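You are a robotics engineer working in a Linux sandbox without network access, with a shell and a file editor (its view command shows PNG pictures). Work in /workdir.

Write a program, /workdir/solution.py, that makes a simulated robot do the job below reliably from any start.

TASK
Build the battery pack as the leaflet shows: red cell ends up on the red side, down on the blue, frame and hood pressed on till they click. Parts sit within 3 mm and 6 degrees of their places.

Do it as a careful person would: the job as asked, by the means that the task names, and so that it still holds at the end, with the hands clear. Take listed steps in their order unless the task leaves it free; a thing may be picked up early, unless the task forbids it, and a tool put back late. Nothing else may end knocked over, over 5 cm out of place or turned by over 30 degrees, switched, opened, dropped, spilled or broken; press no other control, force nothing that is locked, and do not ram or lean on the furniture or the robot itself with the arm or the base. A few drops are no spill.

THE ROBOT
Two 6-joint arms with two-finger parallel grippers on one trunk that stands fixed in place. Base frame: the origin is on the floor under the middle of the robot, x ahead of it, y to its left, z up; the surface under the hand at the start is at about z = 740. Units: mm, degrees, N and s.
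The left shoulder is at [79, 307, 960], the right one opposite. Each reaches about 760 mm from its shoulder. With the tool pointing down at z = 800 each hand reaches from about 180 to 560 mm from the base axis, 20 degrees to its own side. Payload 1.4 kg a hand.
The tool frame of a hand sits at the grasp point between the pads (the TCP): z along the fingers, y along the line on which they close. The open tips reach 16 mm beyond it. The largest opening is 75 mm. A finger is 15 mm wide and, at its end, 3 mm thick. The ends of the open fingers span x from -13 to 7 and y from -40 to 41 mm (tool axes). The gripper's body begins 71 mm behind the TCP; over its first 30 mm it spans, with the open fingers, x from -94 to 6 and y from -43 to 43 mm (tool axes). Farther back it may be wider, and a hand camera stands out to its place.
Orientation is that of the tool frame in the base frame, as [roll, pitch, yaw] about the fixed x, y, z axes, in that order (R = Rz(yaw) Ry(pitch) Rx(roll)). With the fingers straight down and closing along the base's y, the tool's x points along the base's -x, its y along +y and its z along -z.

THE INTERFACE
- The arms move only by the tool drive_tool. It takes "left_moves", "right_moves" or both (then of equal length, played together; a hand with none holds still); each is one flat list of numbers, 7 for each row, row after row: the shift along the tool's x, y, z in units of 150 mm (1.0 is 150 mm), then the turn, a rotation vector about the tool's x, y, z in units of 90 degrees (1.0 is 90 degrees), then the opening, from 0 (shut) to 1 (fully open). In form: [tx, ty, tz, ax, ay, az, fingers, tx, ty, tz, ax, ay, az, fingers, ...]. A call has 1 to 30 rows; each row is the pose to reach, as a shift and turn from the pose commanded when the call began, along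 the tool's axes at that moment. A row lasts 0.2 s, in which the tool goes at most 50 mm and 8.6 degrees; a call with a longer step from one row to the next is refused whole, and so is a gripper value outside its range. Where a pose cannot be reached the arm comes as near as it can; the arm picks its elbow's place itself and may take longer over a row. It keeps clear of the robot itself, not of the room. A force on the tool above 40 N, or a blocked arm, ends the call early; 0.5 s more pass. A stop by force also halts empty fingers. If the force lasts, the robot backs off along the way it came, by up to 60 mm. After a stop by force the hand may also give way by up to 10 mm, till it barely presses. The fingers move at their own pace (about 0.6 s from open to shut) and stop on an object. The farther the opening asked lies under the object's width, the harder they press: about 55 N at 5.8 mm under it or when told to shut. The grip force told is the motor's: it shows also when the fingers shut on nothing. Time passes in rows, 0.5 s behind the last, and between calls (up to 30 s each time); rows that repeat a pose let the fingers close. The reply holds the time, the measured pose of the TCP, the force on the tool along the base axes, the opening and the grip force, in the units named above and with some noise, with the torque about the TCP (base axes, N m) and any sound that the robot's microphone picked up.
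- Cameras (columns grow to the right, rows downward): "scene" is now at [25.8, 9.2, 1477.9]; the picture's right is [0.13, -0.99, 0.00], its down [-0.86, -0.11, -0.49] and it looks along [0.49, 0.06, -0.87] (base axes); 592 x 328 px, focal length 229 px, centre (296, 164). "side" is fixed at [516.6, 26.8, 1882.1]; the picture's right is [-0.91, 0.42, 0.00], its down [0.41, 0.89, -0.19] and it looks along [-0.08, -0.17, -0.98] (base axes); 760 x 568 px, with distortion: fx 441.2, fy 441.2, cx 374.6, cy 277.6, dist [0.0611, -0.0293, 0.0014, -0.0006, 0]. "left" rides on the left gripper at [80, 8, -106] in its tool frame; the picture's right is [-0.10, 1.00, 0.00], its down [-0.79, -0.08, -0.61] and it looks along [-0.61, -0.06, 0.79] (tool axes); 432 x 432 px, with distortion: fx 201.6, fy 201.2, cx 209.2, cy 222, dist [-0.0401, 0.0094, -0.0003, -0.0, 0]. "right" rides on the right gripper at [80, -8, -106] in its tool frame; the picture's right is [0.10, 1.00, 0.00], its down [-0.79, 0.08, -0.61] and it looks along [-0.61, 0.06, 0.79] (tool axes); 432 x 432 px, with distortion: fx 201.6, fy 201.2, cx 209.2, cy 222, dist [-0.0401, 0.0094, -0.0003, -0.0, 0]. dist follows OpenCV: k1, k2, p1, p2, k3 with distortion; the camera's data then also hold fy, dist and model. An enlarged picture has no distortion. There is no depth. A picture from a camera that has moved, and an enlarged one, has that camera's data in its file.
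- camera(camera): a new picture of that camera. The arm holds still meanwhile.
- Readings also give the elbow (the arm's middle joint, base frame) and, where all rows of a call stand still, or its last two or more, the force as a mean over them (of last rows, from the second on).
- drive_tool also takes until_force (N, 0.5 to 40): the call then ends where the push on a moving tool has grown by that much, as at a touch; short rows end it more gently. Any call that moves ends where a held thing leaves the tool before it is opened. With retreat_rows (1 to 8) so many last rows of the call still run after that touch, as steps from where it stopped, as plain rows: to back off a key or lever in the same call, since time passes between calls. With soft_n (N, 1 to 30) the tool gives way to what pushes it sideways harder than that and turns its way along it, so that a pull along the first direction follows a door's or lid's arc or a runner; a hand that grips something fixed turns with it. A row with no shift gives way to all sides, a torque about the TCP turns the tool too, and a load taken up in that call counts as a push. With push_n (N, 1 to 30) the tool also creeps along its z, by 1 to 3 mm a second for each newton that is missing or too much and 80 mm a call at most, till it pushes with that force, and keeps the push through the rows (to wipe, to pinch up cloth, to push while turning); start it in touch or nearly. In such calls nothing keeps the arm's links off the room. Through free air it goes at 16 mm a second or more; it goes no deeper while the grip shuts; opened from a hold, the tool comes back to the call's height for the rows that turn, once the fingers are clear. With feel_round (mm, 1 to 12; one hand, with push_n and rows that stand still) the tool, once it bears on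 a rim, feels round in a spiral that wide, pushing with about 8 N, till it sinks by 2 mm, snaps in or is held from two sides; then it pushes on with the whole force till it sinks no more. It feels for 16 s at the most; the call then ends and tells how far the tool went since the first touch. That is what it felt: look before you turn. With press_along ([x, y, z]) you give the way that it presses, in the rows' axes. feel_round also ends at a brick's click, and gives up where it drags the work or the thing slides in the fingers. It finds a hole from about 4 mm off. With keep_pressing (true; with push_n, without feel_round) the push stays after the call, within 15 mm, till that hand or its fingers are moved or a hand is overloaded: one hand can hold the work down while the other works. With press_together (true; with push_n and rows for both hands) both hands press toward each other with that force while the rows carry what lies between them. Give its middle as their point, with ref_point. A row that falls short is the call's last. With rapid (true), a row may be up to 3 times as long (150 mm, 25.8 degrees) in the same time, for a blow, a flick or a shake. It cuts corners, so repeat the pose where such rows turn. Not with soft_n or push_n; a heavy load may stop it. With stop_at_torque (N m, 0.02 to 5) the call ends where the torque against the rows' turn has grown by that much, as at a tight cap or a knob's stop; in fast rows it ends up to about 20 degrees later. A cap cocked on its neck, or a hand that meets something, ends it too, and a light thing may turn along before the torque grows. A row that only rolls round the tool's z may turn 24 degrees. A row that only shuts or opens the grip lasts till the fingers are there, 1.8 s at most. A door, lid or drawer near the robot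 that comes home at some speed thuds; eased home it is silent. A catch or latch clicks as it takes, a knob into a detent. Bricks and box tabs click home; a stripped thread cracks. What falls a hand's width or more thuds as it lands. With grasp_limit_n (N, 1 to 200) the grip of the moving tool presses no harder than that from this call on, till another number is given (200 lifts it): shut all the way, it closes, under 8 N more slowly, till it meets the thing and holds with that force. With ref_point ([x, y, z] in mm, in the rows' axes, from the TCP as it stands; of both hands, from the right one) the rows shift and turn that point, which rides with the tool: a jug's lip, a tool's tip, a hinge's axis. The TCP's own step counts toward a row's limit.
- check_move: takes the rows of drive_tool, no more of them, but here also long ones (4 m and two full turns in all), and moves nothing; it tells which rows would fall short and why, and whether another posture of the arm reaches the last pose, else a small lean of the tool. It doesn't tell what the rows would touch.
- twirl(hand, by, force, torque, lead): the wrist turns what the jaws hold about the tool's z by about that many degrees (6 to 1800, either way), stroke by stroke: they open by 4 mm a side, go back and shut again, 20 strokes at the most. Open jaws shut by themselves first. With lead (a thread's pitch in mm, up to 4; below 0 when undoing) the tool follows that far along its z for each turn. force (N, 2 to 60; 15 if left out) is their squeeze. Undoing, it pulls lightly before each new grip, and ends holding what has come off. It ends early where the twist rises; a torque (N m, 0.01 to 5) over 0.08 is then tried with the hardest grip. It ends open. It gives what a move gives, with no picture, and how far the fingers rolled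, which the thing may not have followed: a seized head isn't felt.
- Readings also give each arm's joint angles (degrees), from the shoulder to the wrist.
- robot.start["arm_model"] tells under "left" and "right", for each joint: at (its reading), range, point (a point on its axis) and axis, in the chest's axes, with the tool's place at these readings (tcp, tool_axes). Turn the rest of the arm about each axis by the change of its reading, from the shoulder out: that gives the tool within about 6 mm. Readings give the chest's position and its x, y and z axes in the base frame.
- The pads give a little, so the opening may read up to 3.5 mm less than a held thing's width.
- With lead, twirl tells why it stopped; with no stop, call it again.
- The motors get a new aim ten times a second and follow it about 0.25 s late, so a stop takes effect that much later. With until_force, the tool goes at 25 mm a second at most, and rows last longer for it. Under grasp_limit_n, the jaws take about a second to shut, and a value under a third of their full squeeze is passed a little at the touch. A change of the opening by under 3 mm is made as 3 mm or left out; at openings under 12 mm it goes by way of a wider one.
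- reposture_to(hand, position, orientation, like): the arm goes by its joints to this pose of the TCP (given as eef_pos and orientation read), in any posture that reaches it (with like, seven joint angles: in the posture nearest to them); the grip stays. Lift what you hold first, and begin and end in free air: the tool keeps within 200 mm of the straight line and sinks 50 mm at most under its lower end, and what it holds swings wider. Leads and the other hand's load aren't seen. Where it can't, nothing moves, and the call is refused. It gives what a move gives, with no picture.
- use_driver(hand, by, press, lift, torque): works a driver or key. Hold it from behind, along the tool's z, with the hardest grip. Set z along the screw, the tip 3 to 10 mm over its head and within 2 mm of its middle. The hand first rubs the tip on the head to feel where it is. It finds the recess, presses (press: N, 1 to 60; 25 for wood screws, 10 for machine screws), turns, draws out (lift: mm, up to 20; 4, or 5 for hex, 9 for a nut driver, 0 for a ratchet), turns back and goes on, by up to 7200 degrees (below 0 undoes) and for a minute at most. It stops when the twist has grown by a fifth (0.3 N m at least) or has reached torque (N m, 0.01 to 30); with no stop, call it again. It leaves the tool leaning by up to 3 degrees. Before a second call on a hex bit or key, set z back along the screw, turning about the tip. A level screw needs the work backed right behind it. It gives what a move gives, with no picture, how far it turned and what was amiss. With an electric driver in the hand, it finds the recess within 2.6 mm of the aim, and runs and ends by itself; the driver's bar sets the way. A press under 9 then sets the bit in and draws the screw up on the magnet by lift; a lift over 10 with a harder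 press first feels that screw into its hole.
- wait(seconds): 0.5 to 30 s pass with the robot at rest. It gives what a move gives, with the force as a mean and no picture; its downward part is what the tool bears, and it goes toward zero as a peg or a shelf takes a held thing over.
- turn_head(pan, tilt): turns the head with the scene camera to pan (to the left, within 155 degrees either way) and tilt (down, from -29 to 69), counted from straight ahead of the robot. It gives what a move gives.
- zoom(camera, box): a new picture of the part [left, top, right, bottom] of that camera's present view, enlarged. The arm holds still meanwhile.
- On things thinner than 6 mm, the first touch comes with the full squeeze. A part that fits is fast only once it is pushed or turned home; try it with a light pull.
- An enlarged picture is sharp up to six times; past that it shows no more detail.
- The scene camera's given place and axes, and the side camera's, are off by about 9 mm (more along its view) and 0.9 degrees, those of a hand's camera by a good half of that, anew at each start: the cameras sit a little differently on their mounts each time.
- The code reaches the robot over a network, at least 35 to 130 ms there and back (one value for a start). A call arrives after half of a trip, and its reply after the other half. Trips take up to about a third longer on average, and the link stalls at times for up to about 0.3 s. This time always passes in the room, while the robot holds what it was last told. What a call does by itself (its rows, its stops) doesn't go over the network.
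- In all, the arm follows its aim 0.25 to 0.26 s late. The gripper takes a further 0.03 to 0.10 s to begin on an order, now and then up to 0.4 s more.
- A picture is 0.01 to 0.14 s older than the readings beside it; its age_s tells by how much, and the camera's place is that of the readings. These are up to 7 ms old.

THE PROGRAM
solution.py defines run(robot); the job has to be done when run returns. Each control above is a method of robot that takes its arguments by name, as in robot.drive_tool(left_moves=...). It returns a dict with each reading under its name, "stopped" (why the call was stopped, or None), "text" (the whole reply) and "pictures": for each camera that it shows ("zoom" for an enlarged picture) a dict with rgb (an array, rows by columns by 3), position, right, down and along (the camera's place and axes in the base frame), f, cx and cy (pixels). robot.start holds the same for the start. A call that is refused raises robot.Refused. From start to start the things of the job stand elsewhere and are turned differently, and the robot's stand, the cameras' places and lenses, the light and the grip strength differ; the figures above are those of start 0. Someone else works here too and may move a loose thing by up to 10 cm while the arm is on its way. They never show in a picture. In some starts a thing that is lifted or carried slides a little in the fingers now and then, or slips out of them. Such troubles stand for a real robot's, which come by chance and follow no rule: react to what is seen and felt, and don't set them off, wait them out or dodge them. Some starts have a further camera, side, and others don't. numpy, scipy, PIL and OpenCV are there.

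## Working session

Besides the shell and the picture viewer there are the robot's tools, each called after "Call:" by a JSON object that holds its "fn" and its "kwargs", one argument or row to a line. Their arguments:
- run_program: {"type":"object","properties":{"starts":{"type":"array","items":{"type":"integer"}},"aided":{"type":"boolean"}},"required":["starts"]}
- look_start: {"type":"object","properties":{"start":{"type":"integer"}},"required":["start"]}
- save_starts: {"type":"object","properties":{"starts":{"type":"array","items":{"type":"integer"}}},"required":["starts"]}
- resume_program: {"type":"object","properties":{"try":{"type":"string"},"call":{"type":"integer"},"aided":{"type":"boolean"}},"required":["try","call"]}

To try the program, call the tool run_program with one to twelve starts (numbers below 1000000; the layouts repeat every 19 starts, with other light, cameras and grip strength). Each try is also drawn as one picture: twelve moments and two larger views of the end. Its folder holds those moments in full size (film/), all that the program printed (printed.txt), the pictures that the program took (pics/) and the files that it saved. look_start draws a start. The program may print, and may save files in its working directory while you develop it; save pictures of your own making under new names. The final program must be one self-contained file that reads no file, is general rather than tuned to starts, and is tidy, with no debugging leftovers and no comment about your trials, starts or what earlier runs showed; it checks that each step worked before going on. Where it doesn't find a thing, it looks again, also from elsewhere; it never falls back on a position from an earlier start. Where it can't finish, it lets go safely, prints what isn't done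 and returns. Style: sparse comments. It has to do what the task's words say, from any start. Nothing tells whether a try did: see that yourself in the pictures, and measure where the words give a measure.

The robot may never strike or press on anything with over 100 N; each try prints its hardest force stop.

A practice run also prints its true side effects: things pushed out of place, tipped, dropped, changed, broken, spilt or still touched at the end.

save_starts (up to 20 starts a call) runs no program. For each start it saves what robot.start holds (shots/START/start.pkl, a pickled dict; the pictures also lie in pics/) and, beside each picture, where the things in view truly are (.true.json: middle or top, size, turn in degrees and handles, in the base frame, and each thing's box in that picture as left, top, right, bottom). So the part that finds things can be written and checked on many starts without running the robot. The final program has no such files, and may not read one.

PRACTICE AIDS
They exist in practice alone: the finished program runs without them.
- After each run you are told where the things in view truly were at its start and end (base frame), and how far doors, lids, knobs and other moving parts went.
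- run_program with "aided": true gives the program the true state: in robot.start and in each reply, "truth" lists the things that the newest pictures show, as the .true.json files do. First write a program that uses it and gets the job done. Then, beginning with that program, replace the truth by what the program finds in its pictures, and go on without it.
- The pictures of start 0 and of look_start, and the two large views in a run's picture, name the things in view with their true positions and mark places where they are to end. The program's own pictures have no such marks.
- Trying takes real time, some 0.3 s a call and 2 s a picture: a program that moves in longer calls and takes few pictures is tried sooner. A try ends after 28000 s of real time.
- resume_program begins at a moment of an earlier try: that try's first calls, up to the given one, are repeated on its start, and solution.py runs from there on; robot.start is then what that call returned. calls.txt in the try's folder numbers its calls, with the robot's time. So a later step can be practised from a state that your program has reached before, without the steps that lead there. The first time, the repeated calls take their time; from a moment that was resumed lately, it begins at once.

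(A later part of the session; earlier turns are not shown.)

```bash
cd /workdir; wc -l *.py | tail -80; cat survey.py; diff old/v065/survey.py survey.py
```

```text
     9 build.py
    28 cal.py
    15 cal2.py
    14 cal3.py
     8 d.py
     5 dbg.py
    29 dev.py
    16 dist.py
    14 dr.py
   264 e1.py
   133 e2.py
    47 e3.py
   113 e_.py
     7 ed.py
   355 eyes.py
    34 f141.py
    26 gd.py
    19 gd2.py
    27 gd3.py
    26 hc.py
    13 hh.py
    18 hi.py
     6 hl.py
    10 hl2.py
    15 hm.py
    17 hq.py
    20 hs.py
    19 hs2.py
   474 job.py
   122 kin.py
     8 lagd.py
    10 lay.py
    24 lint.py
    21 mg.py
    12 mont.py
   228 parts.py
     9 pl.py
   479 plan.py
    14 pm.py
     7 qd.py
    18 sm.py
    14 sm2.py
  2356 solution.py
    18 stt.py
   202 survey.py
    12 sv.py
    62 syn.py
    14 syn1.py
    10 t11.py
     5 t12.py
    18 tb.py
    15 tc.py
    30 tcl.py
    22 tf.py
    18 th.py
    13 th2.py
    13 thd.py
    12 tl.py
    13 tl2.py
    15 tl3.py
    32 tp.py
    21 tq.py
    24 tq2.py
    18 tr.py
    18 tr2.py
    20 trace_.py
    11 ts.py
    24 tt.py
    32 tt2.py
    15 tw.py
   261 vis.py
    11 wq.py
    14 x1.py
    26 x2.py
    22 x3.py
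    12 x4.py
    19 x5.py
    51 x6.py
    14 xbegin.py
  6499 total
from parts import *  #dev


def stitch(full, tiles):
    """One large picture from enlarged parts of the head camera's view."""
    f = tiles[0]['f']
    k = f / full['f']
    size = tuple(np.round(np.array(full['rgb'].shape[1::-1]) * k).astype(int))
    coarse = cv2.resize(full['rgb'], size, interpolation=cv2.INTER_LINEAR).astype(np.float32)
    out, cx, cy = coarse.copy(), full['cx'] * k, full['cy'] * k
    for tile in tiles:
        s = f / tile['f']
        M = np.array([[s, 0, cx - tile['cx'] * s], [0, s, cy - tile['cy'] * s]])
        part = cv2.warpAffine(tile['rgb'].astype(np.float32), M, size, borderValue=(-1e4,) * 3)
        ok = part[..., 0] >= 0
        out[ok] = part[ok] * np.median((coarse[ok] + 1) / (part[ok] + 1), axis=0)
    return dict(full, rgb=np.clip(out, 0, 255).astype(np.uint8), f=f, cx=cx, cy=cy)


def spread_out(spots, yaws, rest):
    poses = np.tile([pose(rz(a), (0, 0, TABLE)) @ rest for a in yaws], (len(spots), 1, 1, 1))
    poses[..., :2, 3] += np.asarray(spots)[:, None]
    return poses.reshape(-1, 4, 4)


def leeway(kind, T):
    """Spread of a pose that may slide and turn on the bench, in the thing's own axes."""
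    up = np.abs(T[2, :3]) > .7
    return np.full(6, 6.) if askew(kind, T) else np.r_[np.where(up, .3, 6), np.where(up, 6, .3)]


def family(kind):
    return 'cell' if kind in CELLS else kind


class Survey:
    """What one picture shows on the bench."""
    STEP = 4.
    # kind, way of resting, colour, height of that colour, size, turns to try, least score, colours if not the shape's
    SOUGHT = [('holder', UPRIGHT, 'yellow', 22, 90, range(0, 180, 4), .55),
              ('frame', UPRIGHT, 'white', 12, 60, range(0, 180, 4), .5),
              ('board', UPRIGHT, 'green', 3, 50, range(0, 360, 6), .45),
              ('red', UPRIGHT, 'red', 8, 50, range(0, 360, 4), .55),
              ('blue', UPRIGHT, 'blue', 8, 50, range(0, 360, 4), .55),
              ('hood', HOOD_LYING, 'clear', 32, 70, range(0, 360, 10), .5),
              ('hood', UPRIGHT, 'clear', 42, 70, range(0, 180, 10), .5),
              ('hood', HOOD_ON_END, 'clear', 54, 70, range(0, 360, 10), .5),
              ('hood', HOOD_ON_HANDLE, 'clear', 52, 70, range(0, 360, 10), .5),
              ('plus', UPRIGHT, 'green', 30, 20, [0], .55),
              ('minus', UPRIGHT, 'green', 45, 20, [0], .5),
              ('plus', CELL_LYING, 'green', 12, 30, range(0, 360, 10), .55, lying_cell_colours())]
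    SOUGHT += [(kind, rest, kind, 16, 40, range(0, 360, 4), .55, fallen_bar_colours(kind, up))
               for kind in BARS for up, rest in BAR_FALLEN.items()]

    def __init__(self, view, bench=None):
        self.view, self.tinted, self.eye = view, view.tinted(), inv(view.cam)
        xs, ys = np.arange(130, 900, self.STEP), np.arange(-800, 820, self.STEP)
        self.xy = grid(xs, ys, 0)[:, :2].reshape(len(xs), -1, 2)
        middle = (np.abs(self.xy - (400, 0)) < (170, 400)).all(2) & (self.plan(view.level, 0) > 0)
        self.maps = view.colours(np.median(self.plan(view.img, 0)[middle], axis=0))
        self.bench = bench
        if bench is None:
            self.find_bench()

    def find_bench(self):
        bare = cv2.morphologyEx((self.plan(self.maps['bench'], 0) > .5).astype(np.uint8), cv2.MORPH_OPEN, np.ones((5, 5)))
        label = cv2.connectedComponents(bare, connectivity=4)[1]
        largest = label == np.bincount(label[label > 0]).argmax()
        self.walls = self.find_leaflet() + self.find_bins()
        hull = cv2.convexHull(cv2.findNonZero(largest.astype(np.uint8)))
        self.bench = cv2.fillConvexPoly(np.zeros_like(bare), hull, 1) > 0
        for wall in self.walls:
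            self.bench &= ~self.covered(wall, 0)

    def plan(self, img, z):
        """The picture as a plan of the level z over the bench."""
        uv = self.view.pixel(apply(self.eye, np.dstack([self.xy, np.full(self.xy.shape[:2], TABLE + z)])))
        return (self.view.sample(img, uv).T * self.view.inside(uv, 0).T).T

    def covered(self, thing, z):
        X = np.c_[self.xy.reshape(-1, 2), np.full(self.xy[..., 0].size, TABLE + z)]
        eye = self.view.cam[:3, 3]
        beyond = eye + (X - eye) * (eye[2] - TABLE + 9) / (eye[2] - TABLE - z)
        back = inv(thing.T)
        return thing.shape.hides(apply(back, eye), apply(back, beyond), 2).reshape(self.xy.shape[:2])

    def blobs(self, colour, least):
        mask = cv2.morphologyEx((self.plan(self.maps[colour], 0) > .4).astype(np.uint8), cv2.MORPH_CLOSE, np.ones((3, 3)))
        n, label, stats, _ = cv2.connectedComponentsWithStats(mask)
        return [self.xy[label == i] for i in range(1, n) if stats[i, 4] * self.STEP ** 2 > least]

    def find_leaflet(self):
        found = [b for b in self.blobs('white', 7000) if b[:, 0].max() > 880 and abs(b[:, 1].mean()) < 450]
        if not found:
            return []
        blob = max(found, key=len)
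        foot = np.array([(blob[blob[:, 1] == y, 0].min(), y) for y in np.unique(blob[:, 1])])
        slope, x0 = max(((s, x - s * y) for s in np.arange(-.3, .3, .01) for x, y in foot[::6]),
                        key=lambda line: (np.abs(foot[:, 0] - line[0] * foot[:, 1] - line[1]) < 5).sum())
        ys = foot[np.abs(foot[:, 0] - slope * foot[:, 1] - x0) < 7, 1]
        middle, half = (ys.min() + ys.max()) / 2, max(np.ptp(ys) / 2, 420 - np.ptp(ys) / 2) + 4
        s = Shape()
        s.box(0, 200, -half, half, -10, 300, '')
        return [Thing('wall', pose(rz(-np.arctan(slope) / DEG) @ ry(24), (x0 + slope * middle, middle, TABLE)), s)]

    def find_bins(self):
        walls = []
        for side in (-1, 1):
            found = [b for b in self.blobs('blue', 4000) if side * b[:, 1].mean() > 250]
            if found:
                blob = np.vstack(found)
                x, y = np.percentile(blob[:, 0], .5) - 4, side * (np.percentile(side * blob[:, 1], 1) - 4)
                s = Shape()
                for back, top in ((0, 85), (20, 175), (120, 240)):
                    s.box(0, 500, side * back, side * 350, 0, top, '')
                walls.append(Thing('wall', shift(x, y, TABLE), s))
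        return walls

    def search(self, taken, kind, rest, colour, height, size, yaws, least, colours=None):
        """The best places for one way that a part can rest, each with its score."""
        colours, k = colours or SHAPES[kind], int(size / self.STEP) | 1
        level = self.plan(self.maps[colour], height)
        dense = cv2.blur(level, (k, k)) * self.bench * (cv2.blur(level, (31, 31)) < (.4 if kind in CELLS else 2))
        for other in taken:
            if other.kind not in ('holder', 'hood') or other.kind == kind:
                dense = dense * ~self.covered(Thing(other.kind, other.T, other.shape.above(20 * (other.kind == 'base'))), height)
        peak = (dense > .08) & (dense > (.35 if kind in CELLS else .75) * cv2.dilate(dense, np.ones((k, k))))
        spots = self.xy[peak][np.argsort(-dense[peak])[:1500]]
        if not len(spots):
            return []
        poses, found = spread_out(spots, yaws, rest), []
        score = np.concatenate([painted(self.view, self.maps, colours, self.eye @ poses[i:i + 4000])
                                for i in range(0, len(poses), 4000)])
        spots, turn = np.repeat(spots, len(yaws), 0), np.arange(len(score)) % len(yaws)
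        for _ in range(12 if kind in CELLS else 1):
            if score.max() < least:
                break
            near = norm(spots - spots[score.argmax()]) < size * .7
            for sector in [turn // 3 == j for j in range(len(yaws) // 3)] if kind == 'hood' else [True]:
                T = poses[np.where(near & sector, score, -1).argmax()]
                found.append(self.fit(kind, T, colours))
                found += [self.fit(kind, perch, colours, bonus) for perch, bonus in self.perches(Thing(kind, T), taken)]
            score[near] = -1
        tipped = askew(kind, rest)
        return [(score - .05 * tipped, thing) for score, thing in found if askew(kind, thing.T) == tipped]

    def perches(self, thing, supports):
        """Where else along its line of sight a thing may rest: on the holder, the hood or the base's plate."""
        ray = self.view.cam[:3, 3] - thing.centre
        for support in supports:
            top = 10 if support.kind == 'base' else apply(support.T, support.shape.corners())[:, 2].max() - TABLE
            pocket = support.kind == 'holder' and thing.kind in CELLS and lean(thing.T) < 45
            step = ray * (4 if pocket else top) / ray[2]
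            under = apply(inv(support.T), np.r_[(thing.centre + step)[:2], TABLE + top - 1])
            if support.kind in ('holder', 'hood', 'base') and support.shape.distance(under) <= 0:
                yield shift(*step) @ thing.T, .1 * (support.kind != 'hood')

    def fit(self, kind, rest, colours, bonus=0):
        shape, view = SHAPES[kind], self.tinted if kind == 'hood' else self.view

        def lowered(T):
            """Moved along the line of sight to the level that it was sought at."""
            ray = apply(T, np.mean(shape.bounds(), 0))
            return shift(*ray * (underside(kind, rest) - underside(kind, self.view.cam @ T)) / (self.view.cam[2, :3] @ ray)) @ T
        T = lowered(slide(view, shape, [self.eye @ rest], 14 if kind == 'hood' else 6))
        T, quality, _ = refine(view, shape, T, leeway(kind, rest), reach=(6, 4, 3))
        T = lowered(T)
        thing = Thing(kind, self.view.cam @ T)
        thing.note = (quality, painted(self.view, self.maps, colours, T[None])[0])  #dev
        score = quality + min(1, painted(self.view, self.maps, colours, T[None])[0]) + bonus
        return score * (quality > (.45 if kind in CELLS else .25)), thing

    def find_base(self):
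        found = self.search([], 'base', UPRIGHT, 'black', 44, 60, range(-180, 180, 6), .6)
        return found[0][1] if found and found[0][0] > 1 else None

    def find_parts(self, kinds, taken, refuted=(), fallen=None, least=0):
        """The listed things, as far as they are seen beside the base and the others taken; a fallen kind may lie propped up."""
        self.all = []  #dev
        found, sought = [], list(self.SOUGHT)
        for kind, rest, colour, height, *more in self.SOUGHT:
            if family(kind) == family(fallen) and rest is LOWEST[kind]:
                sought += [(kind, tipped, colour, height + 10, *more) for tipped in propped_up(kind)]
        for group in ({'holder'}, {'hood'}, {'cell', *FLAT}):
            wanted, chosen = [family(kind) for kind in kinds if family(kind) in group], []
            candidates = [(score - .15 * sum(thing.is_like(t) for t in refuted), thing)
                          for how in sought if family(how[0]) in wanted for score, thing in self.search(taken + found, *how)]
            self.all += candidates  #dev
            for score, thing in sorted(candidates, key=lambda c: -c[0]):
                needed = max(least - .12 * (thing.kind == 'hood'), 1.2 if thing.kind in CELLS else 1.1)
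                claimed = ((np.abs(apply(inv(taken[0].T), thing.centre)[:2]) < (36, 60)).all() or
                           any(family(t.kind) == family(thing.kind) and norm(t.centre - thing.centre) < 19 for t in taken) or
                           any(self.overlap(thing, rival) for rival in chosen))
                if score > needed and family(thing.kind) in wanted and not claimed:
                    wanted.remove(family(thing.kind))
                    chosen.append(thing)
            found += chosen
        return found

    def overlap(self, thing, other):
        back, eye = inv(other.T), self.view.cam[:3, 3]
        return other.shape.hides(apply(back, eye), apply(back, [eye + (thing.centre - eye) * 1.2]), 0)[0]
56c56
<         self.view, self.eye = view, inv(view.cam)
---
>         self.view, self.tinted, self.eye = view, view.tinted(), inv(view.cam)
159c159
<         shape = SHAPES[kind]
---
>         shape, view = SHAPES[kind], self.tinted if kind == 'hood' else self.view
165,166c165,166
<         T = lowered(slide(self.view, shape, [self.eye @ rest], 14 if kind == 'hood' else 6))
<         T, quality, _ = refine(self.view, shape, T, leeway(kind, rest), reach=(6, 4, 3))
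---
>         T = lowered(slide(view, shape, [self.eye @ rest], 14 if kind == 'hood' else 6))
>         T, quality, _ = refine(view, shape, T, leeway(kind, rest), reach=(6, 4, 3))
177c177
<     def find_parts(self, kinds, taken, refuted=(), fallen=None, least=1.1):
---
>     def find_parts(self, kinds, taken, refuted=(), fallen=None, least=0):
190c190
<                 needed = max(least - .12 * (thing.kind == 'hood'), 1.2 * (thing.kind in CELLS))
---
>                 needed = max(least - .12 * (thing.kind == 'hood'), 1.2 if thing.kind in CELLS else 1.1)
```

```bash
cd /workdir; cat eyes.py
```

```text
from arm import *  #dev

PARK = np.array([85, -10, 80, 75, 0, 0.])
# What the filter estimates: each arm's bias, the places of the base and of a loose thing, and the seat of a part in the fingers.
BIAS, BASE, LOOSE, HOLD = np.arange(18).reshape(2, 9), np.arange(18, 21), np.arange(21, 24), np.arange(24, 30)


def bias_doubt():
    """Covariance of an arm's bias. Hand down in front of the shoulder, the readings are right to some millimetres."""
    spread = np.diag([.7, 1.2, 1.2, 3.5, 2, 3, 4, 4, 2.5])
    spread[6:] -= jacobian(np.array([0, 25, 75, 80, 0, 0.]))[:3] @ spread[:6]
    return spread @ spread.T


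def tipping(pivot, axis, angle):
    """Covariance of a pose that may be tipped by about that angle about an axis through the pivot."""
    way = np.r_[np.cross(pivot, axis) * DEG, axis] * angle
    return np.outer(way, way)


class Workplace(Planner):
    """Keeps the planner's knowledge up to date from the cameras."""

    def __init__(self, robot):
        super().__init__()
        self.robot, self.arms = robot, [Arm(robot, 'left'), Arm(robot, 'right')]
        self.todo, self.seating, self.refuted, self.setbacks = list(SEATS), None, [], 0
        self.pairs, self.sighted, self.bench_map = {}, False, None
        self.doubt = block_diag(bias_doubt(), bias_doubt(), np.diag(np.r_[20, 20, 2, np.zeros(9)] ** 2))

    def other(self, arm):
        return self.arms[arm is self.arms[0]]

    def travel(self, arm, goal, opening=None):
        self.park(self.other(arm))
        self.move(arm, goal, opening)

    def beside(self, arm, plan, *args):
        """Plan for one arm with the other one's hand in the way."""
        other = self.other(arm)
        self.hands = [] if other.parked else [Thing('hand', other.tcp, gripper_shape(other.width, True))]
        self.hands += [Thing(other.held.kind, other.tcp @ inv(other.hold))] if other.held else []
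        result, self.hands = plan(arm, *args), []
        return result

    def move(self, arm, goal, opening=None):
        for _ in range(2):
            if arm.unsure:
                arm.jump(arm.q)
            path = self.beside(arm, self.path, goal)
            if path is None:
                raise Trouble('there is no clear way for the %s arm' % arm.name)
            arm.sweep(path, opening)
            if not arm.unsure:
                return

    def park(self, arm):
        if not arm.parked:
            q = PARK * (arm.side, 1, 1, 1, 1, 1)
            if self.base:
                self.move(arm, fk(arm.foot, q))
            else:
                arm.jump(q)
            arm.parked = True

    def head_view(self, pan, tilt):
        self.robot.turn_head(pan=pan, tilt=tilt)
        full = self.robot.camera(camera='scene')['pictures']['scene']
        view = View(full)
        uv = view.pixel(apply(inv(view.cam), grid((160, 870), (-660, 730), (TABLE, TABLE + 75))))
        lo, hi, size = np.maximum(uv.min(0), 0), np.minimum(uv.max(0), view.size), view.size * view.f / 800
        count = np.ceil((hi - lo - 6) / (size - 6)).astype(int)
        corners = grid(*(np.linspace(lo[i], hi[i] - size[i], count[i]) for i in (0, 1)), 0)[:, :2]
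        tiles = [self.robot.zoom(camera='scene', box=np.r_[c, c + size].tolist())['pictures']['zoom'] for c in corners]
        pickle.dump((full, tiles), open('survey%d.pkl' % len(glob.glob('survey*')), 'wb'))  #dev
        log('  truth', len(glob.glob('survey*')) - 1, truths(self.robot.camera(camera='scene')))  #dev
        return View(stitch(full, tiles))

    def survey(self):
        """Find the base and all parts that are not yet in the pack."""
        for arm in self.arms:
            self.park(arm)
            self.distrust(arm)
        kinds, best = [kind for kind, _ in self.todo] + ['holder'], []
        for pan, tilt in ((0, 55), (20, 62), (-20, 48)):
            survey = Survey(self.head_view(pan, tilt))
            if not self.base:
                self.base = survey.find_base()
                if not self.base:
                    continue
                self.walls, self.bench_map = survey.walls, survey.bench
                self.bench = cv2.convexHull(survey.xy[survey.bench].astype(np.float32))
            back = self.base.rough @ inv(self.base.T)
            pack = [Thing(t.kind, back @ t.T, t.shape) for t in [self.base] + self.placed]
            best = max(best, survey.find_parts(kinds, pack, self.refuted, kinds[0] if self.setbacks else None), key=len)
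            if len(best) >= len(kinds) - bool(self.seating):
                break
        self.loose = best
        if HIDE: self.loose = [t for t in best if t.kind not in HIDE]  #dev
        self.share_cells()
        if self.base:
            self.align()
        log('survey', [(t.kind, np.round(t.centre).astype(int).tolist(), int(lean(t.T))) for t in self.loose])  #dev

    def share_cells(self):
        """The cells are all alike: one that lies, or stands the wrong way up, goes to the row that lacks one."""
        lacking, spare = [kind for kind, _ in self.todo if kind in CELLS], []
        for cell in [t for t in self.loose if t.kind in CELLS]:
            if cell.kind in lacking and lean(cell.T) < 45:
                lacking.remove(cell.kind)
            else:
                spare.append(cell)
        for cell, kind in zip(spare, lacking):
            if cell.kind != kind:
                self.loose[self.loose.index(cell)] = cell.reversed()

    def missing(self, kind):
        """Whether the bench shows fewer parts of this sort than the pack still needs."""
        return sum(family(t.kind) == family(kind) for t in self.loose) < sum(family(k) == family(kind) for k, _ in self.todo)

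    def search_by_hand(self, kind):
        """Look over the bench with the hand cameras for a part that the head camera does not show."""
        self.refuted = []
        for arm in self.arms:
            for azimuth in (-40 * arm.side, 10 * arm.side):
                if self.missing(kind):
                    self.travel(arm, pose(tool(azimuth, 0), arm.origin + rz(azimuth) @ (350, 0, -10)), 75)
                    survey = Survey(arm.wide_view(), self.bench_map)
                    for thing in survey.find_parts([kind], [self.base] + self.placed + self.loose + self.walls, (), kind, 1.45):
                        thing.rough = None
                        self.loose.append(thing)
                        log('  found by hand', thing.kind, thing.centre, lean(thing.T), thing.note)  #dev
                    self.share_cells()

    def align(self):
        """Correct what the head camera saw by what the hand cameras have seen since."""
        self.pairs['base'] = (self.base.rough[:2, 3], self.base.T[:2, 3])
        head, hand = np.moveaxis(list(self.pairs.values()), 1, 0)

        def kernel(a, b):
            return 25 ** 2 + (a - head[0]) @ (b - head[0]).T * .02 ** 2
        weights = np.linalg.solve(kernel(head, head) + 9 * np.eye(len(head)), hand - head)
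        for thing in self.loose + self.walls:
            if thing.rough is not None:
                thing.T = shift(*(kernel(thing.rough[None, :2, 3], head) @ weights)[0], 0) @ thing.rough

    def occluders(self, arm, view, thing):
        eye, far = inv(view.cam), norm(thing.centre - view.cam[:3, 3]) + 80
        out = [(t.shape, eye @ t.T) for t in [self.base] + self.placed + self.loose
               if t is not thing and norm(t.centre - view.cam[:3, 3]) < far]
        return out + [(gripper_shape(each.width, each is not arm), eye @ each.tcp) for each in self.arms
                      if each is arm or not each.parked]

    @staticmethod
    def frame_points(things, margin):
        corners = np.vstack([apply(t.T, t.shape.corners() * ((.65, .7, 1) if t.kind == 'base' else 1)) for t in things])
        return (corners[:, None] + margin * np.r_[np.eye(3), -np.eye(3)]).reshape(-1, 3)

    def find(self, arm, view, thing, doubt, choices):
        """Fit a thing that lies within doubt mm of a pose in one of these lists; gives its pose in the camera's frame."""
        others, eye = self.occluders(arm, view, thing), inv(view.cam)
        if thing.kind == 'hood': dump(view, thing.T, choices, doubt, others, 'held' if thing is arm.held else 'watch' if self.holder(thing) else 'loose' if thing in self.loose else 'seat')  #dev
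        view, middle = view.tinted() if thing.kind == 'hood' else view, apply(eye, thing.centre)
        way, pixels, fits = middle / norm(middle), view.f / norm(middle), []
        spread = np.r_[[max(doubt, 3)] * 3, [2.5 if doubt > 5 or thing is arm.held else 1.5] * 3]

        def best_with(T, reach):
            """Fits are weighed by their number of edges, lest a pose win that hides most of them."""
            fit = refine(view, thing.shape, T, spread, others, reach)
            fits.append(((fit[1] - .42) * (len(visible(view, thing.shape, fit[0], others)[0]) if fit[1] > .42 else 1), fit))
            return max(fits, key=lambda c: c[0])[1]
        for poses in choices:
            poses = [eye @ T for T in poses]
            if doubt > 5:
                rolls = (0, -3, 3) if doubt > 15 else (0,)
                poses = [shift(*way * d) @ twist(np.r_[0, 0, 0, way * roll]) @ T for T in poses for roll in rolls
                         for d in np.linspace(-doubt, doubt, 5 if doubt > 15 else 3) * .7]
            best = best_with(slide(view, thing.shape, poses, doubt * pixels, others), (9, 6, 4, 3) if doubt > 5 else (6, 4, 3))
            if best[1] > .66:
                return best
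        for step in np.r_[np.eye(3), -np.eye(3)] * 7 if doubt > 5 else ():
            best = best_with(best[0] @ shift(*step), (6, 4, 3))
        return best

    def holder(self, thing):
        return next((arm for arm in self.arms if arm.held is thing), None)

    def swung(self, thing):
        """Lists of poses to try for a thing: as it is known, then turned ever farther about the fingers or on the bench."""
        arm = self.holder(thing)
        pivot = apply(arm.tcp, (0, 0, 11)) if arm else thing.centre

        def turned(axis, angles):
            return [shift(*pivot) @ twist(np.r_[0, 0, 0, axis * a]) @ shift(*-pivot) @ thing.T for a in angles]
        choices = [[thing.T]] + ([[arm.tcp @ inv(arm.hop.grip)]] if arm else [])
        if thing.kind != 'base' and (thing.kind not in CELLS or not arm and lean(thing.T) > 30):
            choices += [turned(thing.T[:3, 2] if arm else np.eye(3)[2], (a, -a)) for a in (6, 12, 18, 24)]
        if arm:
            choices += [turned(arm.tcp[:3, 1], (a, -a)) for a in (7, 14, 22, 30)]
        return choices

    def find_handle(self, arm, hood):
        """From afar the hood's two ends look alike: turn it about if the handle shows at the other one."""
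        view = arm.look(self.frame_points([hood], 25))
        seen = self.find(arm, view, hood, 18, self.swung(hood))[0]
        turn = shift(0, 0, 41.5) @ twist(np.r_[0, 0, 0, 180 * hood.T[2, :3]]) @ shift(0, 0, -41.5)
        others = self.occluders(arm, view, hood)
        shown = [refine(view, HANDLE, T, (2, 2, 2, .3, .3, .3), others + [(hood.shape, T)], (5, 3))[1] or .52
                 for T in (seen, seen @ turn)]
        log('  handle', snap('handle', view, [(hood.shape, seen)]), shown)  #dev
        if shown[1] > shown[0] + .08:
            hood.T = hood.T @ turn
            hood.rough = None if hood.rough is None else hood.rough @ turn

    def carry_on(self):
        for arm in self.arms:
            if arm.held:
                arm.held.T = arm.tcp @ inv(arm.hold)

    def observe(self, arm, things, doubt):
        """Take a picture of these things, which lie within doubt mm of their known places; tells which were seen."""
        self.carry_on()
        view = arm.look(self.frame_points(things, max(doubt, 4)))
        self.carry_on()
        return [self.locate(arm, view, thing, doubt if thing is things[0] else min(doubt, 6)) for thing in things]

    def locate(self, arm, view, thing, doubt):
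        seen, quality, information = self.find(arm, view, thing, doubt, self.swung(thing)[:None if doubt > 5 else 1])
        n = snap(thing.kind, view, [(thing.shape, seen, self.occluders(arm, view, thing))])  #dev
        log('  see', n, arm.name[0], thing.kind, 'q', quality, 'moved', untwist(inv(thing.T) @ view.cam @ seen))  #dev
        rough = thing.rough
        if quality < (.6 if thing.kind in CELLS else .42 if thing.kind == 'hood' else .5):
            return False
        place, sharp, tipped = view.cam @ seen, quality > .66, askew(thing.kind, thing.T)
        if (sharp or tipped) and thing in self.loose and not self.holder(thing):
            propped = tipped or apply(place, thing.middle)[2] - thing.centre[2] > 9 or lean(place @ inv(thing.T)) > 10
            if propped or not self.learn(arm, thing, seen, information, 25):
                log('  PROPPED')  #dev
                thing.T, thing.rough = place, None
                return True
        elif not self.learn(arm, thing, seen, information):
            if not (sharp and thing is self.base and doubt > 5):
                return False
            self.distrust(arm, bias_doubt())
            if not self.learn(arm, thing, seen, information):
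                return False
        view.cam = arm.tcp @ arm.mount
        self.carry_on()
        log('      offset', arm.bias, 'at', thing.T[:3, 3], 'left', untwist(inv(thing.T) @ view.cam @ seen), level=2)  #dev
        if thing is self.base and quality > .62:
            arm.trusted, self.sighted = arm.bias, True
        if thing is not self.base and rough is not None:
            if norm(thing.T[:2, 3] - rough[:2, 3] - self.base.T[:2, 3] + self.base.rough[:2, 3]) < 25:
                self.pairs[len(self.pairs)] = (rough[:2, 3], thing.T[:2, 3])
            thing.rough = None
        self.align()
        return True

    def distrust(self, arm, more=0):
        """Fall back on the bias that the last good look at the base gave."""
        slots = BIAS[self.arms.index(arm)]
        log('  distrust', arm.name, arm.bias - arm.trusted, np.any(more))  #dev
        self.doubt[np.ix_(slots, slots)] += np.diag(arm.bias - arm.trusted) ** 2 + more
        arm.bias = arm.trusted

    def forget(self, slots, spread):
        self.doubt[slots], self.doubt[:, slots] = 0, 0
        self.doubt[slots, slots] = np.square(spread)

    @staticmethod
    def edge_on(thing, eye):
        """Seen nearly edge on, a flat part may seem tipped about its near edge; gives the covariance of that."""
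        x, _, z = thing.shape.boxes[0][1]
        return tipping((x * np.sign(eye[0]), 0, z), (0, 1, 0), 7 * ramp((eye[2] - z) / norm(eye[:2]), .5, .25))

    @staticmethod
    def wobble(thing):
        """Covariance of how a loose thing rests; a cell may lean in the holder, and a bar on its side may seem rolled."""
        pivot, angle = ((0, 0, 62), 2.5) if thing.kind in CELLS and lean(thing.T) < 30 else (thing.middle, .5)
        up, roll = np.r_[thing.T[2, :3], 0, 0, 0], tipping(pivot, (0, 1, 0), 4 * (thing.kind in BARS and lean(thing.T) > 60))
        return sum(tipping(pivot, axis, angle) for axis in thing.T[:2, :3]) + np.outer(up, up) * .5 ** 2 + roll

    def learn(self, arm, thing, seen, information, gate=60):
        """Kalman step from the pose of a thing in the arm's camera."""
        holder = self.holder(thing)
        self.forget(LOOSE, (50, 50, 30))
        for each, joints in zip(self.arms, BIAS[:, :6]):
            moved, each.seen_at = np.abs(each.q - each.seen_at), each.q
            self.doubt[joints, joints] += .03 ** 2
            if moved.max() > .03:
                self.doubt[joints, joints] += (.05 + np.minimum(moved, .5) * (.3, .1, .1, .15, .2, .2)) ** 2
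                self.doubt[joints, joints] += min(.005 * norm(moved), .35) ** 2
                self.doubt[HOLD, HOLD] += np.square([.3, .15, .3, .5, .8, .5]) * bool(each.held)

        def tcp(each, x):
            more = x[BIAS[self.arms.index(each)]]
            return fk(each.foot + more[6:], each.q + each.offset + more[:6])

        def slid(T, x):
            return pose(rz(x[2]), T[:3, 3] + (x[0], x[1], 0)) @ pose(T[:3, :3])

        def hold(x):
            return holder.hold @ shift(0, 0, 11) @ twist(x[HOLD]) @ shift(0, 0, -11)

        def miss(x):
            place = tcp(holder, x) @ inv(hold(x)) if holder else slid(thing.T, x[BASE if thing is self.base else LOOSE])
            return untwist(inv(place) @ tcp(arm, x) @ arm.mount @ seen)
        unit = np.eye(len(self.doubt))
        error = miss(unit[0] * 0)
        J = np.array([miss(step) - error for step in unit * .01]).T * 100
        ray = np.r_[inv(seen)[:3, 3] - thing.middle, 0, 0, 0]
        noise = np.linalg.inv(information) + np.diag([.15, .15, .15, .2, .2, .2]) ** 2 + np.outer(ray, ray) * .005 ** 2
        if holder is arm and thing.kind in FLAT:
            noise += self.edge_on(thing, inv(seen)[:3, 3])
        elif holder is arm and thing.kind == 'hood':
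            noise += np.diag([1, .3, 3, .5, .5, 2.5]) ** 2  # its walls' inner edges show through
        elif not holder and thing is not self.base:
            noise += self.wobble(thing)
        S = np.linalg.inv(J @ self.doubt @ J.T + noise)
        if holder and error @ S @ error > 25:
            log('  SLIP', error @ S @ error)  #dev
            self.forget(HOLD, (8, 1, 8, 1.5, 15, 1.5) if thing.kind == 'hood' else (8, 2, 8, 8, 15, 8))
            S = np.linalg.inv(J @ self.doubt @ J.T + noise)
        log('      chi', error @ S @ error, level=2)  #dev
        if error @ S @ error > gate:
            log('  GATE', error @ S @ error)  #dev
            return False
        gain = self.doubt @ J.T @ S
        x, keep = -gain @ error, unit - gain @ J
        self.doubt = keep @ self.doubt @ keep.T + gain @ noise @ gain.T
        if thing is not self.base and not holder:
            thing.T = slid(thing.T, x[LOOSE])
        if holder:
            holder.hold = hold(x)
        for each, slots in zip(self.arms, BIAS):
            each.bias = each.bias + x[slots]
        before, self.base.T = self.base.T, slid(self.base.T, x[BASE])
        for part in self.placed:
            part.T = self.base.T @ inv(before) @ part.T
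        return True

    def calibrate(self, arm):
        """Find the camera's mount from the fingers, then the joint offsets from views of the base."""
        for x, y, z in ((290, 310, 190), (270, 200, 200), (300, 380, 210)):
            if not arm.calibrated:
                self.travel(arm, pose(tool(0, -12), (x, y * arm.side, TABLE + z)), 55)
                arm.find_mount()
        seen = 0
        for how in ((0, 15, 0), (-25, 30, 25), (25, 30, -25), (0, 35, 0), (10, 5, 0)):
            T = self.overlook(arm, self.base.centre, *how)
            if seen < 3 and T is not None:
                self.travel(arm, T)
                seen += self.observe(arm, [self.base], 20 if seen else 45)[0]
        if not arm.calibrated:
            raise Trouble('the %s camera does not see its fingers' % arm.name)
```

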